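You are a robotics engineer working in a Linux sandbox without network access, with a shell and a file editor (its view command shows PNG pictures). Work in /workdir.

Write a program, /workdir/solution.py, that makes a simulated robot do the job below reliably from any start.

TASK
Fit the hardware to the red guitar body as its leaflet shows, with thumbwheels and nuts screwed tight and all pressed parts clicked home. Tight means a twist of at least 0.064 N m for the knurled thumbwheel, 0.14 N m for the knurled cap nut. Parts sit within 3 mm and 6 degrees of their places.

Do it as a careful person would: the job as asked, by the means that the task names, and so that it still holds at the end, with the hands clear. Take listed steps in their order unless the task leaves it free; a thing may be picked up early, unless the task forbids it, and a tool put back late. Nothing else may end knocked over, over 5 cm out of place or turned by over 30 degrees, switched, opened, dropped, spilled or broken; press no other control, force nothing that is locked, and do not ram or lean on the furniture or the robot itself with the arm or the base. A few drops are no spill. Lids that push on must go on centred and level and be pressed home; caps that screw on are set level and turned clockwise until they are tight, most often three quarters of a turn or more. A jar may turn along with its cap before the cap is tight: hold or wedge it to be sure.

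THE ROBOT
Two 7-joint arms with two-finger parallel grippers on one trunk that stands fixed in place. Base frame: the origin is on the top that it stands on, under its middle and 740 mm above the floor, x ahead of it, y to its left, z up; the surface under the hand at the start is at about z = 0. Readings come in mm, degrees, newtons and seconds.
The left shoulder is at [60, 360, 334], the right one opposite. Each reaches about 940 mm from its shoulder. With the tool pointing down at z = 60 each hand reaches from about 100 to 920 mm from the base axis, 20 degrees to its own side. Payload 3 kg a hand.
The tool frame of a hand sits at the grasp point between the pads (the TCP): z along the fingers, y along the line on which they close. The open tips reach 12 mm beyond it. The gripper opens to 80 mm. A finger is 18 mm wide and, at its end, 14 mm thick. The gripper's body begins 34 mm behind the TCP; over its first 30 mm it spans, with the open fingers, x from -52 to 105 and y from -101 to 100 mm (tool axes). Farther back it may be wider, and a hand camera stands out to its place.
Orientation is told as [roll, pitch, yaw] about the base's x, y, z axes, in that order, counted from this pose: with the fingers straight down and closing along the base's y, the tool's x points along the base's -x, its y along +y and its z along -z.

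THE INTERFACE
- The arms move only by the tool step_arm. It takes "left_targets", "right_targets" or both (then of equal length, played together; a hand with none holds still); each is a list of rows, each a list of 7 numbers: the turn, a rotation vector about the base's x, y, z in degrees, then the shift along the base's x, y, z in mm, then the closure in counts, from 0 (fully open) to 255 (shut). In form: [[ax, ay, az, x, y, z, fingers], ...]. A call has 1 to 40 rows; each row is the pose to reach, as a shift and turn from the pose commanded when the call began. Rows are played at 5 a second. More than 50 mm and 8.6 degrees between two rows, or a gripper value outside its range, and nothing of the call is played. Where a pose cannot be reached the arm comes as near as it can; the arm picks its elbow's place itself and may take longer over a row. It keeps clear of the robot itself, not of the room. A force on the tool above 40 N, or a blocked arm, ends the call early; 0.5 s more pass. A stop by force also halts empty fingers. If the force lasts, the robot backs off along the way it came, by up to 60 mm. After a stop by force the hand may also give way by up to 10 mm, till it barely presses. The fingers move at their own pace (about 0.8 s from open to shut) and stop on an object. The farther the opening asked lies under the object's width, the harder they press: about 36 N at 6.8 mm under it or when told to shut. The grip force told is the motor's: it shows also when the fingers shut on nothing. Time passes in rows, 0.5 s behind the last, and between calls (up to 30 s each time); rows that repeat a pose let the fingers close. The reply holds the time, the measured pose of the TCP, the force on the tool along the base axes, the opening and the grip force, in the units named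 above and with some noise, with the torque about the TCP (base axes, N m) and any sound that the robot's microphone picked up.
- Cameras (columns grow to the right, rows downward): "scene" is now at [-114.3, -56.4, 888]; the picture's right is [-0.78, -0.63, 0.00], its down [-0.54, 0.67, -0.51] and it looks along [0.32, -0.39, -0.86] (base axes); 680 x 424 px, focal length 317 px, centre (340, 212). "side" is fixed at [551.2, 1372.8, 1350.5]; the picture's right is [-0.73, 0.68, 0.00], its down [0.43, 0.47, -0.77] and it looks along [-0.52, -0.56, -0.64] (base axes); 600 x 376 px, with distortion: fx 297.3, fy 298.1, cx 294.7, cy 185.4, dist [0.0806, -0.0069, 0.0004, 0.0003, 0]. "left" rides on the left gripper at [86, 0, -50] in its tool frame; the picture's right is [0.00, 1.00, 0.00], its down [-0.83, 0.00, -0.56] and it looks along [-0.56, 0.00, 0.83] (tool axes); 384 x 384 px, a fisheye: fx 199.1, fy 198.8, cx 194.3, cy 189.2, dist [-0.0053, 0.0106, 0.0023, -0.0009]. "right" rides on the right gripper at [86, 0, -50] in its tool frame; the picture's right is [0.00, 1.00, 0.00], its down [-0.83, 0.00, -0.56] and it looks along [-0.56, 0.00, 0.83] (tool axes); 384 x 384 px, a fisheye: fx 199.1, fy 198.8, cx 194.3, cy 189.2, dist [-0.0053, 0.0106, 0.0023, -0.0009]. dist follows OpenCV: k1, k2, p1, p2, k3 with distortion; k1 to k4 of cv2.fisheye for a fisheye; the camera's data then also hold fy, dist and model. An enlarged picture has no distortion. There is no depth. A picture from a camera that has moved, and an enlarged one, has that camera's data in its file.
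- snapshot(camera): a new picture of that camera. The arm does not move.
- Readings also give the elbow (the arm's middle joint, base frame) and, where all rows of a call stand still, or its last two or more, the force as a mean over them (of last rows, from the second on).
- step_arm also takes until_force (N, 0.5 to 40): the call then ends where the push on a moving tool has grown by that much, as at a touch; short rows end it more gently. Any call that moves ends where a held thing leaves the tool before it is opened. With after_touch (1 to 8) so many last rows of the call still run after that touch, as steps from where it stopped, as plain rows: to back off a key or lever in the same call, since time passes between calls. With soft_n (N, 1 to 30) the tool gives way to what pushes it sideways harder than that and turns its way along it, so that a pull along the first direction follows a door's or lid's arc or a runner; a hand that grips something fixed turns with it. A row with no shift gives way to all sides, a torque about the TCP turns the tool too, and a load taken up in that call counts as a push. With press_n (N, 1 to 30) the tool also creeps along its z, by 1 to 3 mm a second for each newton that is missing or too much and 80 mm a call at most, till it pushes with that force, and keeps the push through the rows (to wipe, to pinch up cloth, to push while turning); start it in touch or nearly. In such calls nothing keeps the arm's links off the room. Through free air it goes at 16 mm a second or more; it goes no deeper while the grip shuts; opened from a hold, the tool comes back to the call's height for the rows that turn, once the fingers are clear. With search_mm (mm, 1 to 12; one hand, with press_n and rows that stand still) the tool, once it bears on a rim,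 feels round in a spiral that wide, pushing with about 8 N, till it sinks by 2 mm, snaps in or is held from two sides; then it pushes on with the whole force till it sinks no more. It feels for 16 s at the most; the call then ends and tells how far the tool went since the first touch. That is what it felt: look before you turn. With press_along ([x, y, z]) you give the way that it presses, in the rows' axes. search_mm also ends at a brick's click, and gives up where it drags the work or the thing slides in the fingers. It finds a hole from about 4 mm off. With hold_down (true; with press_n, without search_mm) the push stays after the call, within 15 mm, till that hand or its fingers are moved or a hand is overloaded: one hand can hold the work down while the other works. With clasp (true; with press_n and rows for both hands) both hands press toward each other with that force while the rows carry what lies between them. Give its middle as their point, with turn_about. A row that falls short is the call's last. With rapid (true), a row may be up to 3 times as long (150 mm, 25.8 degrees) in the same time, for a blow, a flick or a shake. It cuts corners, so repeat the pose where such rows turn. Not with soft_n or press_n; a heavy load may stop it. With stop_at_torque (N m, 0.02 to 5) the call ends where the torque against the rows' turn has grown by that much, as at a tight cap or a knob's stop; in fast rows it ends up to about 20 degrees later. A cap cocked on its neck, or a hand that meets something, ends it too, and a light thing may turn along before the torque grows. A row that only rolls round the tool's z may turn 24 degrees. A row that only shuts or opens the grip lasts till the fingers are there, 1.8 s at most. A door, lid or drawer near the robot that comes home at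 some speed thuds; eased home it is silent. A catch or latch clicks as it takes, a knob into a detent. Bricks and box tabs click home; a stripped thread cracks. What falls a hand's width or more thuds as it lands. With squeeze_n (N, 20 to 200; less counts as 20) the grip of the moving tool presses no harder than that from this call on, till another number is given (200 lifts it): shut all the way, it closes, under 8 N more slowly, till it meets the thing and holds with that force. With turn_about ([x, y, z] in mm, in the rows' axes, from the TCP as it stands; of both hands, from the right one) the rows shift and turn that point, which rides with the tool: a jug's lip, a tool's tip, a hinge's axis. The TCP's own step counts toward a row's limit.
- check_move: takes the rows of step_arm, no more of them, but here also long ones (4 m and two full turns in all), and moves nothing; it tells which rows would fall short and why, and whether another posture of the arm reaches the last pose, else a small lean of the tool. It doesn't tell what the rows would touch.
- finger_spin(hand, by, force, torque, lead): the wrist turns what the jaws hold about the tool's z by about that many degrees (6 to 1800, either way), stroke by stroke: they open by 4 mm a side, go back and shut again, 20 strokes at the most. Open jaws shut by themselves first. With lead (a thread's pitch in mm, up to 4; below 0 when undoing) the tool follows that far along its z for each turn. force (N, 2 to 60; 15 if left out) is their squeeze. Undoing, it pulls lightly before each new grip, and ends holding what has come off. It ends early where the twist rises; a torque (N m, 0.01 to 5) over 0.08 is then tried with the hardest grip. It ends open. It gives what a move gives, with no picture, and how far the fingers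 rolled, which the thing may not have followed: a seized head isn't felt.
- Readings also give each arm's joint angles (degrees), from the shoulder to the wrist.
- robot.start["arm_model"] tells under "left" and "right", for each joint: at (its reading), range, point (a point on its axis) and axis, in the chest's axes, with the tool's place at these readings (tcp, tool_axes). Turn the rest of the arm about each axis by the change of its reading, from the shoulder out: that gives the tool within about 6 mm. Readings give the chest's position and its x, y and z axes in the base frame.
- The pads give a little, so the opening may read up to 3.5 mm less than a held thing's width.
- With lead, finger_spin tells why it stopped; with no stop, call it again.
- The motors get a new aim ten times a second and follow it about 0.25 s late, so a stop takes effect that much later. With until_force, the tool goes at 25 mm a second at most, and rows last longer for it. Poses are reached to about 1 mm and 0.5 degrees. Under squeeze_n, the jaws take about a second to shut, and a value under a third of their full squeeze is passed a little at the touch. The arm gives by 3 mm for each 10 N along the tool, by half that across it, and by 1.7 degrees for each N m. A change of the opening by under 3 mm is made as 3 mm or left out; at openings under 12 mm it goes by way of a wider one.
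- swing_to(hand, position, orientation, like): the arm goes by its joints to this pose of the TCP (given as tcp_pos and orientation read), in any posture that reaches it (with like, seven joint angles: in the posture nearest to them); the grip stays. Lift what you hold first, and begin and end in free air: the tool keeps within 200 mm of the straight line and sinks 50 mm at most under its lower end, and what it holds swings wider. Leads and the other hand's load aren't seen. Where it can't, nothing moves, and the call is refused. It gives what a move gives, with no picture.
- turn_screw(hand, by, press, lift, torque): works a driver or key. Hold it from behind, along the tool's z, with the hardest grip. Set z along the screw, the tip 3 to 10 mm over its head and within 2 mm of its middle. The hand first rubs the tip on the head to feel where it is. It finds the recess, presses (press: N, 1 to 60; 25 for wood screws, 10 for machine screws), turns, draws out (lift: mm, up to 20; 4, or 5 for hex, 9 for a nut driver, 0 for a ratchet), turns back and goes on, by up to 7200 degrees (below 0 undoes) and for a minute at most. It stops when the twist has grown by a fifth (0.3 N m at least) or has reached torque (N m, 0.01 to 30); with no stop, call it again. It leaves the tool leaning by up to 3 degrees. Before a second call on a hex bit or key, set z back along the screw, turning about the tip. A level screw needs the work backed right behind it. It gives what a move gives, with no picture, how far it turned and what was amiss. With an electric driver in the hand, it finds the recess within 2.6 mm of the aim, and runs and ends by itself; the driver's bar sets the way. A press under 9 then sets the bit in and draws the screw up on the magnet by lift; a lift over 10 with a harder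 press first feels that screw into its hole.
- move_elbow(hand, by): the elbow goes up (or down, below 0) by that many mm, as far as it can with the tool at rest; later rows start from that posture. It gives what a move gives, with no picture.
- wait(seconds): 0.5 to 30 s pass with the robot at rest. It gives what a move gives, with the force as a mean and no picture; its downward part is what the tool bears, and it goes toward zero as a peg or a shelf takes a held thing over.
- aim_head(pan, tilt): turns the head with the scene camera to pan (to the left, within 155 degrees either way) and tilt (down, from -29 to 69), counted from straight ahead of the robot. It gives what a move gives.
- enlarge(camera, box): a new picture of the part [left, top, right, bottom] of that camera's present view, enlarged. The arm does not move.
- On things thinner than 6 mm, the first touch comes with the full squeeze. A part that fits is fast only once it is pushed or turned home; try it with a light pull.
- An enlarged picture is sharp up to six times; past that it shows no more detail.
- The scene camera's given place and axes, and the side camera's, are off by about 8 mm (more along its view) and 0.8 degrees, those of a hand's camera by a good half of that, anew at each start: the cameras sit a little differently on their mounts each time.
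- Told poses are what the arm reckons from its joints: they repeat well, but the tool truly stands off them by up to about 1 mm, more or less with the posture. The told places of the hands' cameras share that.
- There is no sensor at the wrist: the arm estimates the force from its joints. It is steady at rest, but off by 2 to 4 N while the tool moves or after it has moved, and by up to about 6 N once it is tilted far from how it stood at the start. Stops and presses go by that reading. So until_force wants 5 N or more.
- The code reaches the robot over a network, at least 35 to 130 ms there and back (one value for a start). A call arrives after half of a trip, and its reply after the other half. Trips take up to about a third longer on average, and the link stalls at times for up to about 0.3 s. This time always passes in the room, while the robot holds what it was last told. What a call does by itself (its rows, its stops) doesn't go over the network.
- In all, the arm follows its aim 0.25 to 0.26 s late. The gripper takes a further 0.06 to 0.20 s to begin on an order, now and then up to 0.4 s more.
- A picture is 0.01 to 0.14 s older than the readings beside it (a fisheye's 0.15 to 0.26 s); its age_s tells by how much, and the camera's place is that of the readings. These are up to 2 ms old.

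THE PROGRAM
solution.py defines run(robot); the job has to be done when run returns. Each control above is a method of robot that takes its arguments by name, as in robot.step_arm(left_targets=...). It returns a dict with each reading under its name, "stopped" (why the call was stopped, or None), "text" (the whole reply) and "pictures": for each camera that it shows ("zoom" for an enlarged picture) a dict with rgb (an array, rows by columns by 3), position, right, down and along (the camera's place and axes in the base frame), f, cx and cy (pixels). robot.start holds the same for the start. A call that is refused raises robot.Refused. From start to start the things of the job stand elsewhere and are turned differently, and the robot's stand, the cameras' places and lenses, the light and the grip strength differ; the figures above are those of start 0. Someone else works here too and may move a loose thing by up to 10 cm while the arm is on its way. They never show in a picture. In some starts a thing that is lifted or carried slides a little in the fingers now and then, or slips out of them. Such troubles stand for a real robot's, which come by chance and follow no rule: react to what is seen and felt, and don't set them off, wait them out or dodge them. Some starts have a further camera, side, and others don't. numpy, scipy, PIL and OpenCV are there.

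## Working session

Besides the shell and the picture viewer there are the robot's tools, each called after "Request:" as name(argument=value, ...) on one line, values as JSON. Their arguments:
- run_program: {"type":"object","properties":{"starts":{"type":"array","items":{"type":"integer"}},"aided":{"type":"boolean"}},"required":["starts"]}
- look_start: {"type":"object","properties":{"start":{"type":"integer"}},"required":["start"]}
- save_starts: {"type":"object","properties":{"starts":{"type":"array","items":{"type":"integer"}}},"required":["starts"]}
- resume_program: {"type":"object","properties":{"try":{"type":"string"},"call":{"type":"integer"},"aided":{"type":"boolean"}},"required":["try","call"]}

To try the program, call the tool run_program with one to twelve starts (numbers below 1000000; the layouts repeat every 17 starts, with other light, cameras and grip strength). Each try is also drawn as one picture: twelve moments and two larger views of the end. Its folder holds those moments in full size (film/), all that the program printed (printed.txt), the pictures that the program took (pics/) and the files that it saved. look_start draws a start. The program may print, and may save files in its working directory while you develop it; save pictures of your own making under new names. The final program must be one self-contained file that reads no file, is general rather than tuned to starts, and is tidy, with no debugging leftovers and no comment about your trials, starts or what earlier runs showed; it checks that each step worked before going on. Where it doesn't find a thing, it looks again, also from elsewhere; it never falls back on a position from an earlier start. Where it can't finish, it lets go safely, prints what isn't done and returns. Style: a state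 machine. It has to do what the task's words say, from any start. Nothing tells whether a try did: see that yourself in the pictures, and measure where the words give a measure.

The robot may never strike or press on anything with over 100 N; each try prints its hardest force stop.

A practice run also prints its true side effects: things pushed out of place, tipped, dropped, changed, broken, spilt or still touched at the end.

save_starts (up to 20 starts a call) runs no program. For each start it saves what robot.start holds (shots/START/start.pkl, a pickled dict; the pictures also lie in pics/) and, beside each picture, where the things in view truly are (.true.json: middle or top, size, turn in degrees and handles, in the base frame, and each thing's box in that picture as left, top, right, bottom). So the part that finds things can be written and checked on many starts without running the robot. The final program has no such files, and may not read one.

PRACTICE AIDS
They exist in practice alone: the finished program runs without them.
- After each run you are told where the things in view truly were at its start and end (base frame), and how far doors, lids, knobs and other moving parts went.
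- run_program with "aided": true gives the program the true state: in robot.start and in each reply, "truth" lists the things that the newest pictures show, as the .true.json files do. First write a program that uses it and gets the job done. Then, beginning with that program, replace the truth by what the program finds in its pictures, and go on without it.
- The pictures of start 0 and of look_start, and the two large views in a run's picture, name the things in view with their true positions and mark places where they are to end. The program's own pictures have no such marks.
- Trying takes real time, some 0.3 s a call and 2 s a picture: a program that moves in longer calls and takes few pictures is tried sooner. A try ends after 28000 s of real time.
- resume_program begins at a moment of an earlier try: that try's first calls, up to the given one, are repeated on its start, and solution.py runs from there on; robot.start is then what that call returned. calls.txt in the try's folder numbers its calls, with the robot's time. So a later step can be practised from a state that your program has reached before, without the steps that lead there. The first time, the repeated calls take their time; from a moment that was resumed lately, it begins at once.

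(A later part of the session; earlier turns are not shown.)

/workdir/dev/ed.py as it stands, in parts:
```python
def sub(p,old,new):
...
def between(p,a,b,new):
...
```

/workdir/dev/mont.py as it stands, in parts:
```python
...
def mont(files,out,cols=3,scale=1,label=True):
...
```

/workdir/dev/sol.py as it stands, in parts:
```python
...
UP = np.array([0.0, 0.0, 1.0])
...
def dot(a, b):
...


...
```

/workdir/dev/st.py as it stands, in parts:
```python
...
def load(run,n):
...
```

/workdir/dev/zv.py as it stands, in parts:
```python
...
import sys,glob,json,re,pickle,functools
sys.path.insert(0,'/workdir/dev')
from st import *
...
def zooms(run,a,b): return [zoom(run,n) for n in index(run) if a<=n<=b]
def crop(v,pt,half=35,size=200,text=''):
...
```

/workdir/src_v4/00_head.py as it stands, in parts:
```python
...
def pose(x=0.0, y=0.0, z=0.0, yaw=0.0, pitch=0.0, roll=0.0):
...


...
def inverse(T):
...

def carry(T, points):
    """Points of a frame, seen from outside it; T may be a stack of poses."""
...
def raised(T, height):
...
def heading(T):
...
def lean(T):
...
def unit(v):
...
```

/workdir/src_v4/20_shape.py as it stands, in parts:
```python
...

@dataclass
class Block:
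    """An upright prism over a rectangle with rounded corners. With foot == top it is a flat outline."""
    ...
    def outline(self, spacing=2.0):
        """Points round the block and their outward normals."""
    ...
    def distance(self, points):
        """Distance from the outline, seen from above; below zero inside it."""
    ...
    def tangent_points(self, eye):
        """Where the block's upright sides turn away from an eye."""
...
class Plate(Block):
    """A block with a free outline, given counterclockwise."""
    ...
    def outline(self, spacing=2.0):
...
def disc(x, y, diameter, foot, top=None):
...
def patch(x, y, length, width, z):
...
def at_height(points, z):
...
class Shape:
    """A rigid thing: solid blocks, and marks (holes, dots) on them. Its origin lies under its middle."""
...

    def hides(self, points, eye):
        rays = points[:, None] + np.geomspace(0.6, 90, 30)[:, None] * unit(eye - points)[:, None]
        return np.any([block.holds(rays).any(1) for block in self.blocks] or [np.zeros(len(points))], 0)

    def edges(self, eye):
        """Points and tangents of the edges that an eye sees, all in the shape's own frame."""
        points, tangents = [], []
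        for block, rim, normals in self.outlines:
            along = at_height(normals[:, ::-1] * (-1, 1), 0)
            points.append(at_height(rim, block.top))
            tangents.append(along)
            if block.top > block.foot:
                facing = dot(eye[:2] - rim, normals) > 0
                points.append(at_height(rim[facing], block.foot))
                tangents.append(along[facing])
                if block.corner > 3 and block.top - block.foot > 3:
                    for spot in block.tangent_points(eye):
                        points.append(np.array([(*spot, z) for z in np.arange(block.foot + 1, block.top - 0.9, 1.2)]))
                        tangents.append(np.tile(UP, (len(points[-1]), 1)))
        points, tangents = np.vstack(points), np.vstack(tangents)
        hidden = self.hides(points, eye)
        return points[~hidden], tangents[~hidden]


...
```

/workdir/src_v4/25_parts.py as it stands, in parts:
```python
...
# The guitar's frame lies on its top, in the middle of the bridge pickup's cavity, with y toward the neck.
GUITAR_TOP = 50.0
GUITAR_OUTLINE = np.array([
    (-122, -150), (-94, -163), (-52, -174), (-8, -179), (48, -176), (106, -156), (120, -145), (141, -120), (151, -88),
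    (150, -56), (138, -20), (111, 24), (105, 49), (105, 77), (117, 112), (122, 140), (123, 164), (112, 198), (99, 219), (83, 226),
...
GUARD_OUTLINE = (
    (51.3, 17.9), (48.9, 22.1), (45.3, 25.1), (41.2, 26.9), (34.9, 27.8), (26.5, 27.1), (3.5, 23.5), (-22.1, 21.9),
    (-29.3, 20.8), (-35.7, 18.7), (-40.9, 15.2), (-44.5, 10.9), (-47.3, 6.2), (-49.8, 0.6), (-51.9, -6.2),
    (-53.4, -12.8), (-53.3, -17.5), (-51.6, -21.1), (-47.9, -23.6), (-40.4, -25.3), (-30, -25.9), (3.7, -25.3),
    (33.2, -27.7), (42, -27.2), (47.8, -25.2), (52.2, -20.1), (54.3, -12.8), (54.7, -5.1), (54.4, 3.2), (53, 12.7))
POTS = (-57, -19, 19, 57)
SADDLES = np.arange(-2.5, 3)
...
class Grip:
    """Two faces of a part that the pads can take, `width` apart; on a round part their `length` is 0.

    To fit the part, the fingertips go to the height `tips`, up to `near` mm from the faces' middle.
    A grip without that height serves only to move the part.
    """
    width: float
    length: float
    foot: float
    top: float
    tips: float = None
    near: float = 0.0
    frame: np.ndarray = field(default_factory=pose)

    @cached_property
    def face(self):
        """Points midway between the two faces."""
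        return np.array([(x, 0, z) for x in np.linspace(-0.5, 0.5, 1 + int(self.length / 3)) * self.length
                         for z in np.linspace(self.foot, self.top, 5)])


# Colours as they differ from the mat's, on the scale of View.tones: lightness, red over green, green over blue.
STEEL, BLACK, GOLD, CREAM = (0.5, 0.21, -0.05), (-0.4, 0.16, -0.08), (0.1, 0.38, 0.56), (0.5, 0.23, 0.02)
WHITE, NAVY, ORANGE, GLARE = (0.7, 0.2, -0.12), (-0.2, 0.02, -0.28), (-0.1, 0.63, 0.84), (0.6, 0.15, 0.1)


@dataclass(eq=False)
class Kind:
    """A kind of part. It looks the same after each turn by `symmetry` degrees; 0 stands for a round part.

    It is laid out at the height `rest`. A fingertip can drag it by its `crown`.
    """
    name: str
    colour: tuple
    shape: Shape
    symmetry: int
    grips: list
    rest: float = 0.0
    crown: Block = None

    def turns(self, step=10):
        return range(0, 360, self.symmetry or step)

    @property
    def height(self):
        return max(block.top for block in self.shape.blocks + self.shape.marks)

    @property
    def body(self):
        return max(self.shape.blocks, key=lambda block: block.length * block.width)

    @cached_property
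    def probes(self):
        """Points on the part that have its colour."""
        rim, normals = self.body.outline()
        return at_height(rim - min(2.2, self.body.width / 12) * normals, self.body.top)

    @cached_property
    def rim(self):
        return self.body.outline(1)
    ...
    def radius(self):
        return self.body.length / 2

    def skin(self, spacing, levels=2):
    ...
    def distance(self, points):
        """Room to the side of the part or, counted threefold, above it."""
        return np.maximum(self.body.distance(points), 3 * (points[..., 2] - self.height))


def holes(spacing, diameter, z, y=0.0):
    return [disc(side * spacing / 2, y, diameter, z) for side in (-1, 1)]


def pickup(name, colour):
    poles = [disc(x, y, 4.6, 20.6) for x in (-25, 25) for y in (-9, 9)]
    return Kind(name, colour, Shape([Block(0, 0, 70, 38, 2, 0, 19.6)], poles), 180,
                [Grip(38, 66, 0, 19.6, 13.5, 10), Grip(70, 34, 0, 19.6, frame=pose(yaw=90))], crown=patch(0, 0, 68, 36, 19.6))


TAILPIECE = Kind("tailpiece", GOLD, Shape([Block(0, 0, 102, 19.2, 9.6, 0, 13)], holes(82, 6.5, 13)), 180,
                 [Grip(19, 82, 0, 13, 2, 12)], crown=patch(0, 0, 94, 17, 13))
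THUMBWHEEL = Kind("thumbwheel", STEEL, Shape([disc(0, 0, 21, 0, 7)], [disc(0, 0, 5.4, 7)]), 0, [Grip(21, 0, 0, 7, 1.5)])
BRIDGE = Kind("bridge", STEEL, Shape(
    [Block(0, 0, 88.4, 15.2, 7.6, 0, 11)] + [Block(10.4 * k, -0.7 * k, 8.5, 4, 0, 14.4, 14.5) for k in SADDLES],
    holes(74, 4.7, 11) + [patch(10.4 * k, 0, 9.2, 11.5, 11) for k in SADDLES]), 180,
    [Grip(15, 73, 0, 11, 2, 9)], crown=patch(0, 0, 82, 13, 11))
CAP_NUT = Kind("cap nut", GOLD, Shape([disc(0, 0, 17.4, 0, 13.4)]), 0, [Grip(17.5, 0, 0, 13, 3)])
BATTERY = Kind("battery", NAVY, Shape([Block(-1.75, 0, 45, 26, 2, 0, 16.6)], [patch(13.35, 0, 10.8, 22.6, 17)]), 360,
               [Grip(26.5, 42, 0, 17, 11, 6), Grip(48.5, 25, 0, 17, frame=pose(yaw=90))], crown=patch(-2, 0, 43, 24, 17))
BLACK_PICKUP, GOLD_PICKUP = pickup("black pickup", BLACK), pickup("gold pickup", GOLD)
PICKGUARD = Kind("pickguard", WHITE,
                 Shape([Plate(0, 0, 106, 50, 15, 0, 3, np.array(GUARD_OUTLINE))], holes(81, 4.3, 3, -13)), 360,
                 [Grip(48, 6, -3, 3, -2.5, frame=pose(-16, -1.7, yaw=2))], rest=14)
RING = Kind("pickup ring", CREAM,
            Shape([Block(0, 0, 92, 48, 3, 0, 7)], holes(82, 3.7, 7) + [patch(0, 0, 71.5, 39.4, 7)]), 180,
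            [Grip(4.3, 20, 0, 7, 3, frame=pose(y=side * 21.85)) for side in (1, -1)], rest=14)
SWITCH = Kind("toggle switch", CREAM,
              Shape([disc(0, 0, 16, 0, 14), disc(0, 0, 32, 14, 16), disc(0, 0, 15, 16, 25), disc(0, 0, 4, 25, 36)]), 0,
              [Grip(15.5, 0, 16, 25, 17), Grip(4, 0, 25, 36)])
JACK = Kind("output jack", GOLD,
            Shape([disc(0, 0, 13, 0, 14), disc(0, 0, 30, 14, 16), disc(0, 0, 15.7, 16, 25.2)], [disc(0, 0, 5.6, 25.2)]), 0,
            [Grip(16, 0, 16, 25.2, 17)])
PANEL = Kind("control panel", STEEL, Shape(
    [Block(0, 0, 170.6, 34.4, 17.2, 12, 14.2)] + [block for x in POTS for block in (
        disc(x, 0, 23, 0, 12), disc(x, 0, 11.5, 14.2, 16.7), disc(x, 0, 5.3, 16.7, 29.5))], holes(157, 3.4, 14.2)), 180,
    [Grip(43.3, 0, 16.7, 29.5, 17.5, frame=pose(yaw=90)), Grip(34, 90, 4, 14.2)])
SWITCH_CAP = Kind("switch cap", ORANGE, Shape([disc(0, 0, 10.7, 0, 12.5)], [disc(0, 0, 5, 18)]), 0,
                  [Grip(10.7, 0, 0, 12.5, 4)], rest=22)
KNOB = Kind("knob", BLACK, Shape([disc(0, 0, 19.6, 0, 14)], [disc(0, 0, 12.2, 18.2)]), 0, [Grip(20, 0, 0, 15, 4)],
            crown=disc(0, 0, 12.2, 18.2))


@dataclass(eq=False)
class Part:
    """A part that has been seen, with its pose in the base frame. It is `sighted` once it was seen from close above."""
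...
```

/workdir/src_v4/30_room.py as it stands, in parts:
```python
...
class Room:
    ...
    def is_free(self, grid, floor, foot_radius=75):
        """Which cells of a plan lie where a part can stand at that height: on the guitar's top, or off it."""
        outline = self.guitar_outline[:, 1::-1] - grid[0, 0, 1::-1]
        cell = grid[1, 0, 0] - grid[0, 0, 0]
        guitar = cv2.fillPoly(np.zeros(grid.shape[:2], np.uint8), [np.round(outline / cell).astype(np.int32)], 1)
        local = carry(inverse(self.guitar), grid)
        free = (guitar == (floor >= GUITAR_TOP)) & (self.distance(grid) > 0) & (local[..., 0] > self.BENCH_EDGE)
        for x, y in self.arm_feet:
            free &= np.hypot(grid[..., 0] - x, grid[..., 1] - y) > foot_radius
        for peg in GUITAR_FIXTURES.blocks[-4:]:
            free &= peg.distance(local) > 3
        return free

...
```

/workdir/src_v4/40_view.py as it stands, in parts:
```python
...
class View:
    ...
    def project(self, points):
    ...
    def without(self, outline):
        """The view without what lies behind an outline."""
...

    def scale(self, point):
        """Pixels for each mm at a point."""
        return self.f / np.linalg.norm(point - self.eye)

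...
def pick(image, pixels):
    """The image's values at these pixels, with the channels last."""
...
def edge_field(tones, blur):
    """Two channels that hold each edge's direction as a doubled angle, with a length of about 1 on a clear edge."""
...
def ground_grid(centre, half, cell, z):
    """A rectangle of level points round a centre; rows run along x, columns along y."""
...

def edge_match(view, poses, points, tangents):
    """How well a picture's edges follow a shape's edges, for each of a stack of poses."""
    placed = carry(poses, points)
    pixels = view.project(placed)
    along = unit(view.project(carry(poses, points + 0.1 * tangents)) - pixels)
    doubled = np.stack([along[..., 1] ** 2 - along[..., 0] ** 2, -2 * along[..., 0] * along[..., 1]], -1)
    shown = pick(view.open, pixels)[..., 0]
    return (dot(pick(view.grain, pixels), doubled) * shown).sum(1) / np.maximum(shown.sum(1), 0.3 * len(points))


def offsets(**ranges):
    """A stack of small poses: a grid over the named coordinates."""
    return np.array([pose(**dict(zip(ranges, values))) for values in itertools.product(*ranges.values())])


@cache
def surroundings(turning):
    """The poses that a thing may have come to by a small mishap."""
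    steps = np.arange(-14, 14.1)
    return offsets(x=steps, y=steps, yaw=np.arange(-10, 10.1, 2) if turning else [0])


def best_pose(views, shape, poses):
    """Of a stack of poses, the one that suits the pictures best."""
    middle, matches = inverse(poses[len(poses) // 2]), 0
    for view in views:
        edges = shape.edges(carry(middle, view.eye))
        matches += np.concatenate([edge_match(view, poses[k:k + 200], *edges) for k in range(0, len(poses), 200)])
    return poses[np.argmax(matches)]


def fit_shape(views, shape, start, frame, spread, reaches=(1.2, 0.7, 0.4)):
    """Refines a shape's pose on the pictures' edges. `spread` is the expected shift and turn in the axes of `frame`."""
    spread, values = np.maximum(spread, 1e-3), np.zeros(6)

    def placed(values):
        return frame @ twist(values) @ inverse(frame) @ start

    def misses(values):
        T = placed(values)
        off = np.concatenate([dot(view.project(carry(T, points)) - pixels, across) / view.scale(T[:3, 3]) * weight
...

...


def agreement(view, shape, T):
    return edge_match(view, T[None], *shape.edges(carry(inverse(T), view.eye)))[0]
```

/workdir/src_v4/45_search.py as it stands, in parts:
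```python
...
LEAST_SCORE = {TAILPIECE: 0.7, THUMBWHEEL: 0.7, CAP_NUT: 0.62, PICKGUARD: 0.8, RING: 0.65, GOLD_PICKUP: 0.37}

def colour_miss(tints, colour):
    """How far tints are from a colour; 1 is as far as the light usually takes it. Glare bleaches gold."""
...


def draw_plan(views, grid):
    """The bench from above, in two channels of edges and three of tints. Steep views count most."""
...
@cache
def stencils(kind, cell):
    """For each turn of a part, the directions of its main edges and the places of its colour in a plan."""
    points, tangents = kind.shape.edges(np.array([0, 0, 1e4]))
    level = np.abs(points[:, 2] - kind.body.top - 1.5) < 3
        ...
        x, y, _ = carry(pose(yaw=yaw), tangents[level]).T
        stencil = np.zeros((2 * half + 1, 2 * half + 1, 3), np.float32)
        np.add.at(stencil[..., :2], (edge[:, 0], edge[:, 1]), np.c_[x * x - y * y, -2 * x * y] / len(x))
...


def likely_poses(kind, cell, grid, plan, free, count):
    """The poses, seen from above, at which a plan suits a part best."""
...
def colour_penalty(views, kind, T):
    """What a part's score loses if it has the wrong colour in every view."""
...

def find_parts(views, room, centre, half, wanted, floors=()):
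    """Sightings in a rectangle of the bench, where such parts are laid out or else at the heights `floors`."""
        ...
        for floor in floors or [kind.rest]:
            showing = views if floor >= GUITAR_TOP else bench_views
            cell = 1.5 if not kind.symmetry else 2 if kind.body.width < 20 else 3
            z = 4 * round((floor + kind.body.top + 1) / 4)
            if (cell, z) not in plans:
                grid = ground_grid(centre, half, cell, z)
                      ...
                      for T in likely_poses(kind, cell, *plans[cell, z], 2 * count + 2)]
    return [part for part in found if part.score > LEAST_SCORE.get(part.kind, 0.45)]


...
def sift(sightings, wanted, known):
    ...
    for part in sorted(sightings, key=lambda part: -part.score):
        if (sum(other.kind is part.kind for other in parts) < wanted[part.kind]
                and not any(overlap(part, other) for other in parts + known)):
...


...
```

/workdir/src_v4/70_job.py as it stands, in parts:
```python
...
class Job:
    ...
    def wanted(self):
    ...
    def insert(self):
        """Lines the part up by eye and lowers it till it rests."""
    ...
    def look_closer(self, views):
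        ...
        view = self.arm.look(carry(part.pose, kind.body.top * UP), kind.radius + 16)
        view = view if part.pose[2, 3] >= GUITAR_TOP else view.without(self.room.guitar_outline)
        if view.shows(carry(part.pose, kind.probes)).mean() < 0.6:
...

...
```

```bash
cd /workdir && cat > /tmp/e1.py <<'E'
import sys; sys.path.insert(0,'/workdir/dev')
from ed import *
f='20_shape.py'
between(f,'''            along = at_height(normals[:, ::-1] * (-1, 1), 0)
            points.append(at_height(rim, block.top))''','''        points, tangents = np.vstack(points), np.vstack(tangents)
        hidden''','''            along, facing = at_height(normals[:, ::-1] * (-1, 1), 0), dot(eye[:2] - rim, normals) > 0
            for z in {block.foot, block.top}:
                in_view = facing | (z == block.top < eye[2]) | (z == block.foot > eye[2])
                points.append(at_height(rim[in_view], z))
                tangents.append(along[in_view])
            steep = eye[2] > 0.5 * np.hypot(*eye[:2])
            if block.top - block.foot > 3 and (block.corner > 3 or not steep):
                for spot in block.tangent_points(eye):
                    points.append(np.array([(*spot, z) for z in np.arange(block.foot + 1, block.top - 0.9, 1.2)]))
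                    tangents.append(np.tile(UP, (len(points[-1]), 1)))
''')
sub(f,'''    def hides(self, points, eye):
        rays''','''    @cached_property
    def corners(self):
        """Points on the upper and lower rims of all its blocks and marks."""
        return np.vstack([at_height(rim[::2], z) for block, rim, _ in self.outlines for z in {block.foot, block.top}])

    def hides(self, points, eye):
        rays''')
sub(f,'''@dataclass
class Assembly:''','''class TippedShape(Shape):
    """A shape that lies in the pose `lie`. Its edges are the true ones; its only block is a box round it."""

    def __init__(self, box, shape, lie):
        super().__init__([box])
        self.shape, self.lie = shape, lie

    def hides(self, points, eye):
        return self.shape.hides(carry(inverse(self.lie), points), carry(inverse(self.lie), eye))

    def edges(self, eye):
        points, tangents = self.shape.edges(carry(inverse(self.lie), eye))
        return carry(self.lie, points), tangents @ self.lie[:3, :3].T


@dataclass
class Assembly:''')
f='25_parts.py'
sub(f,'''    A grip without that height serves only to move the part.
''','''    A grip without that height serves only to move the part. About a `pivot` grip the part can be turned over.
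''')
sub(f,'''    frame: np.ndarray = field(default_factory=pose)

''','''    frame: np.ndarray = field(default_factory=pose)
    pivot: bool = False

''')
sub(f,'''                         for z in np.linspace(self.foot, self.top, 5)])
''','''                         for z in np.linspace(self.foot, self.top, 5)])

    def tipped(self, lie):
        """The grip as it offers itself on a part that lies in the pose `lie`."""
        frame = lie @ self.frame
        along = unit(np.cross(frame[:3, 1], UP))
        frame[:3, 0], frame[:3, 2] = along, np.cross(along, frame[:3, 1])
        frame[:3, 3] = carry(lie @ self.frame, self.face.mean(0))
        face = carry(inverse(frame) @ lie @ self.frame, self.face)
        top = face[:, 2].max()
        grip = Grip(self.width, np.ptp(face[:, 0]), min(-top, top - 9), top, frame=frame, pivot=self.pivot)
        grip.face = face
        return grip
''')
between(f,'''    It is laid out at the height `rest`.''','''    def turns(self''','''    It is laid out at the height `rest`. A fingertip can drag it by its `crown`.
    After a fall it may lie turned about its x axis by one of its `rolls`, and show its `hidden` marks.
    """
    name: str
    colour: tuple
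    shape: Shape
    symmetry: int
    grips: list
    rest: float = 0.0
    crown: Block = None
    rolls: tuple = ()
    hidden: list = field(default_factory=list)

    def __post_init__(self):
        self.upright, self.lie = self, pose()

    @cached_property
    def forms(self):
        """The kind itself, and the other ways in which it can lie on a level floor."""
        return [self, *(Tipped(self, pose(roll=roll)) for roll in self.rolls)]

''')
sub(f,'''        return np.maximum(self.body.distance(points), 3 * (points[..., 2] - self.height))

''','''        return np.maximum(self.body.distance(points), 3 * (points[..., 2] - self.height))

    @cached_property
    def main_edges(self):
        """The edges that mark the part from high above, and that lie at about one height."""
        points, tangents = self.shape.edges(1e4 * UP)
        main = (np.abs(points[:, 2] - self.body.top - 1.5) < 3) | (self is not self.upright)
        return points[main], tangents[main]


class Tipped(Kind):
    """A kind of part as it lies when it is turned by `tip`, in a frame that is level again."""

    def __init__(self, kind, tip):
        shape = Shape(kind.shape.blocks, kind.shape.marks + kind.hidden)
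        low, high = (bound(carry(tip, shape.corners), 0) for bound in (np.min, np.max))
        lie, over = pose(*-(low + high)[:2] / 2, -low[2]) @ tip, lean(tip) > 175
        box = Block(0, 0, *(high - low)[:2], min(kind.body.corner if over else 2, *(high - low)[:2] / 2), 0, (high - low)[2])
        grips = [replace(grip, frame=pose(yaw=90)) if not kind.symmetry else grip for grip in kind.grips]
        super().__init__(kind.name, kind.colour, TippedShape(box, shape, lie), kind.symmetry if over else 360,
                         [grip.tipped(lie) for grip in grips if abs((lie @ grip.frame)[2, 1]) < 0.45])
        self.upright, self.lie = kind, lie
        rim, body = kind.body.outline()[0], kind.body
        spots = carry(lie, np.r_[kind.probes, at_height(kind.probes[:, :2], body.foot), at_height(rim, (body.foot + body.top) / 2)])
        self.probes = spots[~self.shape.hides(spots, 1e4 * UP)]


def form_of(kind, T):
    """The form in which a part of a kind lies when it has the pose T, and that form's level pose."""
    if kind.symmetry:
        yaw, tip = heading(T), pose(yaw=-heading(T)) @ pose(*-T[:3, 3]) @ T
    else:
        yaw, tip = np.degrees(np.arctan2(T[0, 2], -T[1, 2])), pose(roll=lean(T))
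    if kind.symmetry == 180 and tip[2, 1] < 0:
        yaw, tip = yaw + 180, pose(yaw=180) @ tip @ pose(yaw=180)
    form = next((form for form in kind.forms if lean(tip @ inverse(form.lie)) < max(3, 90 / kind.radius)), None)
    form, middle = form or Tipped(kind, tip), kind.height / 2 * UP
    return form, pose(*carry(T, middle), yaw=yaw) @ pose(*-carry(form.lie, middle))

''')
between(f,'def pickup(name','@dataclass(eq=False)\nclass Part','''def pickup(name, colour):
    poles = [disc(x, y, 4.6, 20.6) for x in (-25, 25) for y in (-9, 9)]
    return Kind(name, colour, Shape([Block(0, 0, 70, 38, 2, 0, 19.6)], poles), 180,
                [Grip(38, 66, 0, 19.6, 13.5, 10), Grip(70, 34, 0, 19.6, frame=pose(yaw=90), pivot=True)],
                crown=patch(0, 0, 68, 36, 19.6), rolls=(90, 180))


TAILPIECE = Kind("tailpiece", GOLD, Shape([Block(0, 0, 102, 19.2, 9.6, 0, 13)], holes(82, 6.5, 13)), 180,
                 [Grip(19, 82, 0, 13, 2, 12), Grip(13, 70, -9.6, 9.6, frame=pose(z=6.5, roll=90))],
                 crown=patch(0, 0, 94, 17, 13), rolls=(90,), hidden=holes(82, 6.5, 0))
THUMBWHEEL = Kind("thumbwheel", STEEL, Shape([disc(0, 0, 21, 0, 7)], [disc(0, 0, 5.4, 7)]), 0,
                  [Grip(21, 0, 0, 7, 1.5, pivot=True)], rolls=(90,), hidden=[disc(0, 0, 5.4, 0)])
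BRIDGE = Kind("bridge", STEEL, Shape(
    [Block(0, 0, 88.4, 15.2, 7.6, 0, 11)] + [Block(10.4 * k, -0.7 * k, 8.5, 4, 0, 14.4, 14.5) for k in SADDLES],
    holes(74, 4.7, 11) + [patch(10.4 * k, 0, 9.2, 11.5, 11) for k in SADDLES]), 180,
    [Grip(15, 73, 0, 11, 2, 9), Grip(14.5, 50, -3.5, 3.5, frame=pose(z=7.2, roll=90))],
    crown=patch(0, 0, 82, 13, 11), rolls=(90, 180), hidden=holes(74, 4.7, 0))
CAP_NUT = Kind("cap nut", GOLD, Shape([disc(0, 0, 17.4, 0, 13.4)]), 0, [Grip(17.5, 0, 0, 13, 3, pivot=True)],
               rolls=(90, 180), hidden=[disc(0, 0, 6.3, 0), disc(0, 0, 14, 15.2)])
BATTERY = Kind("battery", NAVY, Shape([Block(-1.75, 0, 45, 26, 2, 0, 16.6)], [patch(13.35, 0, 10.8, 22.6, 17)]), 360,
               [Grip(26.5, 42, 0, 17, 11, 6), Grip(48.5, 25, 0, 17, frame=pose(yaw=90), pivot=True)],
               crown=patch(-2, 0, 43, 24, 17), rolls=(90, -90, 180))
BLACK_PICKUP, GOLD_PICKUP = pickup("black pickup", BLACK), pickup("gold pickup", GOLD)
PICKGUARD = Kind("pickguard", WHITE,
                 Shape([Plate(0, 0, 106, 50, 15, 0, 3, np.array(GUARD_OUTLINE))], holes(81, 4.3, 3, -13)), 360,
                 [Grip(48, 6, -3, 3, -2.5, frame=pose(-16, -1.7, yaw=2), pivot=True)],
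                 rest=14, rolls=(180,), hidden=holes(81, 4.3, 0, -13))
RING = Kind("pickup ring", CREAM,
            Shape([Block(0, 0, 92, 48, 3, 0, 7)], holes(82, 3.7, 7) + [patch(0, 0, 71.5, 39.4, 7)]), 180,
            [Grip(4.3, 20, 0, 7, 3, frame=pose(y=side * 21.85)) for side in (1, -1)], rest=14)
SWITCH = Kind("toggle switch", CREAM,
              Shape([disc(0, 0, 16, 0, 14), disc(0, 0, 32, 14, 16), disc(0, 0, 15, 16, 25), disc(0, 0, 4, 25, 36)]), 0,
              [Grip(15.5, 0, 16, 25, 17), Grip(4, 0, 25, 36), Grip(32, 0, 14, 16, pivot=True)], rolls=(60, 125))
JACK = Kind("output jack", GOLD,
            Shape([disc(0, 0, 13, 0, 14), disc(0, 0, 30, 14, 16), disc(0, 0, 15.7, 16, 25.2)], [disc(0, 0, 5.6, 25.2)]), 0,
            [Grip(16, 0, 16, 25.2, 17), Grip(30, 0, 14, 16, pivot=True)], rolls=(59, 128, 180))
PANEL = Kind("control panel", STEEL, Shape(
    [Block(0, 0, 170.6, 34.4, 17.2, 12, 14.2)] + [block for x in POTS for block in (
        disc(x, 0, 23, 0, 12), disc(x, 0, 11.5, 14.2, 16.7), disc(x, 0, 5.3, 16.7, 29.5))], holes(157, 3.4, 14.2)), 180,
    [Grip(43.3, 0, 16.7, 29.5, 17.5, frame=pose(yaw=90)), Grip(34, 90, 4, 14.2)], rolls=(65, 133))
SWITCH_CAP = Kind("switch cap", ORANGE, Shape([disc(0, 0, 10.7, 0, 12.5)], [disc(0, 0, 5, 18)]), 0,
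                  [Grip(10.7, 0, 0, 12.5, 4, pivot=True)], rest=22, rolls=(90,), hidden=[disc(0, 0, 4.4, 0)])
KNOB = Kind("knob", BLACK, Shape([disc(0, 0, 19.6, 0, 14)], [disc(0, 0, 12.2, 18.2)]), 0, [Grip(20, 0, 0, 15, 4, pivot=True)],
            crown=disc(0, 0, 12.2, 18.2), rolls=(90, 180), hidden=[disc(0, 0, 6, 0)])


''')
E
python3 /tmp/e1.py
```

```text
(no output)
```

```bash
cd /workdir && cat > /tmp/e2.py <<'E'
import sys; sys.path.insert(0,'/workdir/dev')
from ed import *
f='25_parts.py'
sub(f,'''        grips = [replace(grip, frame=pose(yaw=90)) if not kind.symmetry else grip for grip in kind.grips]
''','''        grips = [grip if kind.symmetry else replace(grip, frame=pose(yaw=90)) for grip in kind.grips
                 if grip.pivot or grip.length or lean(tip) < 30]
''')
sub(f,'''        return self.body.length / 2
''','''        return max(self.body.length, self.body.width) / 2
''')
f='40_view.py'
sub(f,'''    def scale(self, point):''','''    def shrunk(self, factor):
        """The view with fewer pixels, in which edges are wider."""
        view = copy.copy(self)
        view.f, view.centre = self.f / factor, (self.centre + 0.5) / factor - 0.5
        tones, view.open = (cv2.resize(image, None, fx=1 / factor, fy=1 / factor, interpolation=cv2.INTER_AREA)
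                            for image in (self.tones, self.open))
        view.grain = edge_field(cv2.GaussianBlur(tones, (0, 0), 1.0), 2.5)
        return view

    def scale(self, point):''')
between(f,'def edge_match(','def offsets(','''def edge_match(view, poses, points, tangents):
    """For a stack of poses: how well a picture follows a shape's edge at each point, and how much of it shows there."""
    placed = carry(poses, points)
    pixels = view.project(placed)
    step = view.project(carry(poses, points + 0.1 * tangents)) - pixels
    along = unit(step)
    doubled = np.stack([along[..., 1] ** 2 - along[..., 0] ** 2, -2 * along[..., 0] * along[..., 1]], -1)
    length = 10 * dot(step, along) / view.scale(poses[0, :3, 3])
    return dot(pick(view.grain, pixels), doubled), pick(view.open, pixels)[..., 0] * length


def agreement(view, shape, T):
    """How well the edges of a shape that should show are there: about 1 if all are clear."""
    (match,), (length,) = edge_match(view, T[None], *shape.edges(carry(inverse(T), view.eye)))
    return match[length > 0].sum() / max((length > 0).sum(), 0.3 * len(match))


def evidence(views, shape, poses):
    """For each of a stack of like poses, the length of the edges that the pictures bear out, less those that they lack."""
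    middle, total = inverse(poses[len(poses) // 2]), 0
    for view in views:
        edges = shape.edges(carry(middle, view.eye))
        matches = (edge_match(view, poses[k:k + 200], *edges) for k in range(0, len(poses), 200))
        total += np.concatenate([dot(match - 0.25, length) for match, length in matches])
    return total


''')
between(f,'def best_pose(','def fit_shape(','''def best_pose(views, shape, poses):
    return poses[np.argmax(evidence(views, shape, poses))]


''')
between(f,'''

def agreement(view, shape, T):
    return edge_match''',None,'')
f='45_search.py'
between(f,'''    points, tangents = kind.shape.edges(np.array([0, 0, 1e4]))''','''        stencil = np.zeros''','''    points, tangents = kind.main_edges
    half, made = int(np.hypot(kind.body.length, kind.body.width) / 2 / cell) + 4, []
    for yaw in np.arange(0, kind.symmetry or 1, 70 * cell / kind.radius):
        edge, inner = (np.round(carry(pose(yaw=yaw), spots) / cell).astype(int) + half for spots in (points, kind.probes))
        x, y, _ = carry(pose(yaw=yaw), tangents).T
''')
sub(f,'''            cell = 1.5 if not kind.symmetry else 2 if kind.body.width < 20 else 3
            z = 4 * round((floor + kind.body.top + 1) / 4)
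''','''            cell, z = plan_cell(kind), 4 * round((floor + np.median(kind.main_edges[0][:, 2]) + 1) / 4)
''')
sub(f,'''@cache
def stencils(''','''def plan_cell(kind):
    return 1.5 if not kind.upright.symmetry else 2 if kind.body.width < 20 else 3


@cache
def stencils(''')
sub(f,'''def find_parts(views, room, centre, half, wanted, floors=()):''','''def find_parts(views, room, centre, half, wanted, floors=(), leniency=0.0):''')
sub(f,'''showing = views if floor >= GUITAR_TOP else bench_views''','''showing = views if floor > OFF_THE_BENCH else bench_views''')
sub(f,'''    return [part for part in found if part.score > LEAST_SCORE.get(part.kind, 0.45)]
''','''    return [part for part in found if part.score > least_score(part.kind) - leniency]


def fit_freely(views, coarse, form, T, random):
    """The pose near T, at any height and tilt, that suits close views best. The first view is from above."""
    middle = T @ pose(z=form.height / 2)
    ray, best = carry(inverse(middle), views[0].eye), np.zeros((1, 6))
    for narrowing, count in ((1, 1201), (0.5, 401), (0.35, 401), (0.2, 401)):
        spread = narrowing * np.array([1.2, 1.2, 6, 12, 12, 2 + 60 / form.radius])
        values = np.resize(best, (count, 6)) + spread * random.normal(size=(count, 6))
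        values[::3, 3:5], values[count // 2] = best[0, 3:5], best[0]
        moves = np.tile(np.eye(4), (count, 1, 1))
        moves[:, :3, :3] = Rotation.from_rotvec(values[:, 3:], degrees=True).as_matrix()
        moves[:, :3, 3] = values[:, :3] * (1, 1, 0) + values[:, 2:3] * unit(ray)
        poses = middle @ moves @ inverse(middle) @ T
        order = np.argsort(-evidence(coarse, form.shape, poses))
        best = values[order[:12]]
    return fit_shape(views, form.shape, poses[order[0]], middle, (2, 2, 2, 5, 5, 5), (2, 1.2, 0.7, 0.7))


def study(views, room, part, random):
    """A sighting that tells how a part lies, from close views: in which form, or how it leans on something."""
    kind, floor = part.kind.upright, part.pose[2, 3]
    views = views if floor > OFF_THE_BENCH else [view.without(room.guitar_outline) for view in views]
    coarse, starts = [view.shrunk(3) for view in views], [(part.kind, part.pose)]
    for form in kind.forms:
        grid = ground_grid(part.pose[:2, 3], kind.radius + 35, plan_cell(form), floor + np.median(form.main_edges[0][:, 2]))
        near = np.linalg.norm(grid[..., :2] - part.pose[:2, 3], axis=-1) < 20
        starts += [(form, raised(T, floor) @ pose(yaw=yaw)) for yaw in (0, 180)[:1 + (form.symmetry == 360)]
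                   for T in likely_poses(form, plan_cell(form), grid, draw_plan(views[:1], grid), near, 1)]
    fits = [(form, fit_freely(views, coarse, form, T, random)) for form, T in starts]
    form, T = max(fits, key=lambda fit: evidence(views, fit[0].shape, fit[1][None])[0])
    score = np.sort([agreement(view, form.shape, T) for view in views])[-2:].mean() - colour_penalty(views, form, T)
    form, T = form_of(kind, T @ form.lie)
    T[2, 3] = next((z for z in (0, kind.rest, GUITAR_TOP) if abs(z - T[2, 3]) < 2.5), max(T[2, 3], 0))
    return Part(form, T, score, sighted=True)
''')
sub(f,'''def colour_miss(''','''def least_score(kind):
    return LEAST_SCORE.get(kind, 0.45)


def colour_miss(''')
sub(f,'''        if (sum(other.kind is part.kind for other in parts) < wanted[part.kind]''','''        if (sum(other.kind.upright is part.kind.upright for other in parts) < wanted[part.kind.upright]''')
sub('25_parts.py','''GUITAR_TOP = 50.0
''','''GUITAR_TOP = 50.0
OFF_THE_BENCH = 30.0    # what stands higher is on the guitar
''')
sub('30_room.py','(floor >= GUITAR_TOP)','(floor > OFF_THE_BENCH)')
sub('70_job.py','part.pose[2, 3] >= GUITAR_TOP else','part.pose[2, 3] > OFF_THE_BENCH else')
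E
python3 /tmp/e2.py && python3 dev/build.py && tail -8 src/40_view.py && cat > dev/t31.py <<'E'
# stage-1 search for fallen parts on the views of run 037
from zv import *
import time
cases=[('204',1866,1876,JACK,(232,-722)),('206',1779,1789,CAP_NUT,(611,-396)),('207',410,422,KNOB,(352,-748)),('207',875,885,CAP_NUT,(629,-57)),('211',1970,1979,JACK,(366,-644)),('217',737,752,BRIDGE,(110,-776)),('217',1515,1535,BATTERY,(446,-53)),('204',1538,1558,RING,(380,-431)),('217',2032,2052,RING,(380,-476)),('215',1760,1780,JACK,(568,-399)),('211',1592,1612,BATTERY,(328,-595)),('207',1353,1372,CAP_NUT,(348,-496)),('206',181,200,TAILPIECE,(207,-479)),('207',2172,2192,SWITCH_CAP,(341,134))]
if __name__=='__main__':
  ims=[]
  for r,a,b,kind,c in cases:
    run='037_start'+r; job=load(run,a); vs=[v for v in zooms(run,a,b) if v.tag=='SEEK']; t=time.time()
    found=find_parts(vs,job.room,c,190,{f:1 for f in kind.forms},(0,7,14,22,38,50,58),0.25)
    found.sort(key=lambda p:-p.score)
    print(r,a,kind.name,len(vs),'%.0fs'%(time.time()-t),' | '.join('%d %s %.2f'%(round(lean(p.kind.lie)),p.pose[:3,3].round(),p.score) for p in found[:6]))
    if found: p=found[0]; ims+=[crop(v,p.pose[:3,3]+5*UP,max(35,kind.radius+15),150,r) for v in vs[:2]]
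  mont(ims,'pics/f2.png',8)
E
python3 dev/t31.py
```

```text
    for reach in reaches:
        T, seen = placed(values), []
        for view in views:
            points, tangents = shape.edges(carry(inverse(T), view.eye))
            pixels, across, strength = view.find_edges(view.tones, carry(T, points), tangents @ T[:3, :3].T, reach)
            seen.append((view, points, pixels, across, np.sqrt(np.clip(strength / 0.25 - 0.15, 0, 1))))
        values = least_squares(misses, values, x_scale=spread, max_nfev=12).x
    return placed(values)
204 1866 output jack 2 12s 180 [ 210. -684.    0.] 0.83 | 180 [ 211. -684.    7.] 0.82 | 0 [ 210. -684.    0.] 0.66 | 0 [ 210. -685.    7.] 0.53 | 180 [ 210. -685.   14.] 0.52 | 180 [ 211. -685.   22.] 0.48
206 1779 cap nut 2 4s 0 [ 616. -356.    7.] 1.05 | 180 [ 616. -355.    0.] 1.04 | 180 [ 616. -356.    7.] 1.03 | 0 [ 616. -355.    0.] 1.00 | 0 [ 616. -356.   14.] 0.93 | 180 [ 616. -356.   14.] 0.84
207 410 knob 3 4s 0 [ 542. -697.   14.] 0.89 | 0 [ 538. -695.   22.] 0.86 | 180 [ 535. -694.   22.] 0.70 | 180 [ 408. -629.    0.] 0.65 | 90 [ 535. -694.   22.] 0.60 | 90 [ 352. -722.    0.] 0.57
207 875 cap nut 2 4s 0 [572.   2.   0.] 0.89 | 0 [572.   0.   7.] 0.81 | 180 [572.   1.   0.] 0.74 | 0 [630. -36.   0.] 0.68 | 180 [572.  -0.   7.] 0.65 | 90 [630. -37.   7.] 0.61
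211 1970 output jack 2 11s 59 [ 369. -665.    0.] 0.69 | 59 [ 369. -666.    7.] 0.57 | 128 [ 370. -667.    0.] 0.57 | 0 [ 371. -671.    0.] 0.47 | 59 [ 353. -479.   50.] 0.39 | 180 [ 311. -678.    0.] 0.37
217 737 bridge 4 12s 180 [  95. -803.    0.] 1.20 | 180 [  96. -803.    7.] 1.17 | 180 [  96. -803.   14.] 1.00 | 90 [ 197. -887.    0.] 0.65 | 90 [ -51. -695.   14.] 0.61 | 90 [ -49. -700.   22.] 0.60
217 1515 battery 5 6s 90 [473. -26.   0.] 0.74 | 90 [470. -27.   7.] 0.71 | 90 [469. -27.  14.] 0.66 | 90 [465. -28.  22.] 0.63 | 180 [475. -34.   7.] 0.56 | 90 [473. -26.   0.] 0.54
204 1538 pickup ring 5 2s 0 [ 380. -497.   50.] 1.13 | 0 [ 388. -412.   58.] 0.91 | 0 [ 388. -412.   50.] 0.86 | 0 [ 381. -495.   58.] 0.80 | 0 [ 377. -499.   38.] 0.72 | 0 [ 388. -413.   38.] 0.55
217 2032 pickup ring 5 2s 0 [ 380. -498.   50.] 1.14 | 0 [ 381. -497.   58.] 1.08 | 0 [ 376. -500.   38.] 0.55
215 1760 output jack 5 13s 59 [ 554. -392.    0.] 0.58 | 59 [ 555. -392.    7.] 0.51 | 128 [ 551. -391.    0.] 0.42 | 180 [ 549. -457.    0.] 0.40 | 128 [ 551. -391.    7.] 0.38 | 180 [ 549. -457.    7.] 0.35
211 1592 battery 5 7s 0 [ 382. -627.    0.] 0.77 | 0 [ 382. -628.    7.] 0.70 | 180 [ 386. -626.    0.] 0.58 | 0 [ 381. -626.   14.] 0.53 | 180 [ 386. -627.   14.] 0.50 | 180 [ 386. -626.    7.] 0.47
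207 1353 cap nut 5 6s 0 [ 422. -486.   58.] 0.74 | 180 [ 377. -483.   58.] 0.69 | 90 [ 401. -441.   58.] 0.68 | 180 [ 360. -605.   14.] 0.65 | 0 [ 461. -672.    7.] 0.55 | 0 [ 360. -605.   22.] 0.53
206 181 tailpiece 5 9s 90 [ 224. -456.    7.] 0.95 | 90 [ 224. -456.    0.] 0.94 | 90 [ 224. -457.   14.] 0.81 | 0 [ 224. -460.    7.] 0.51 | 90 [ 310. -562.   22.] 0.49 | 90 [ 298. -564.   14.] 0.49
207 2172 switch cap 5 3s 
```

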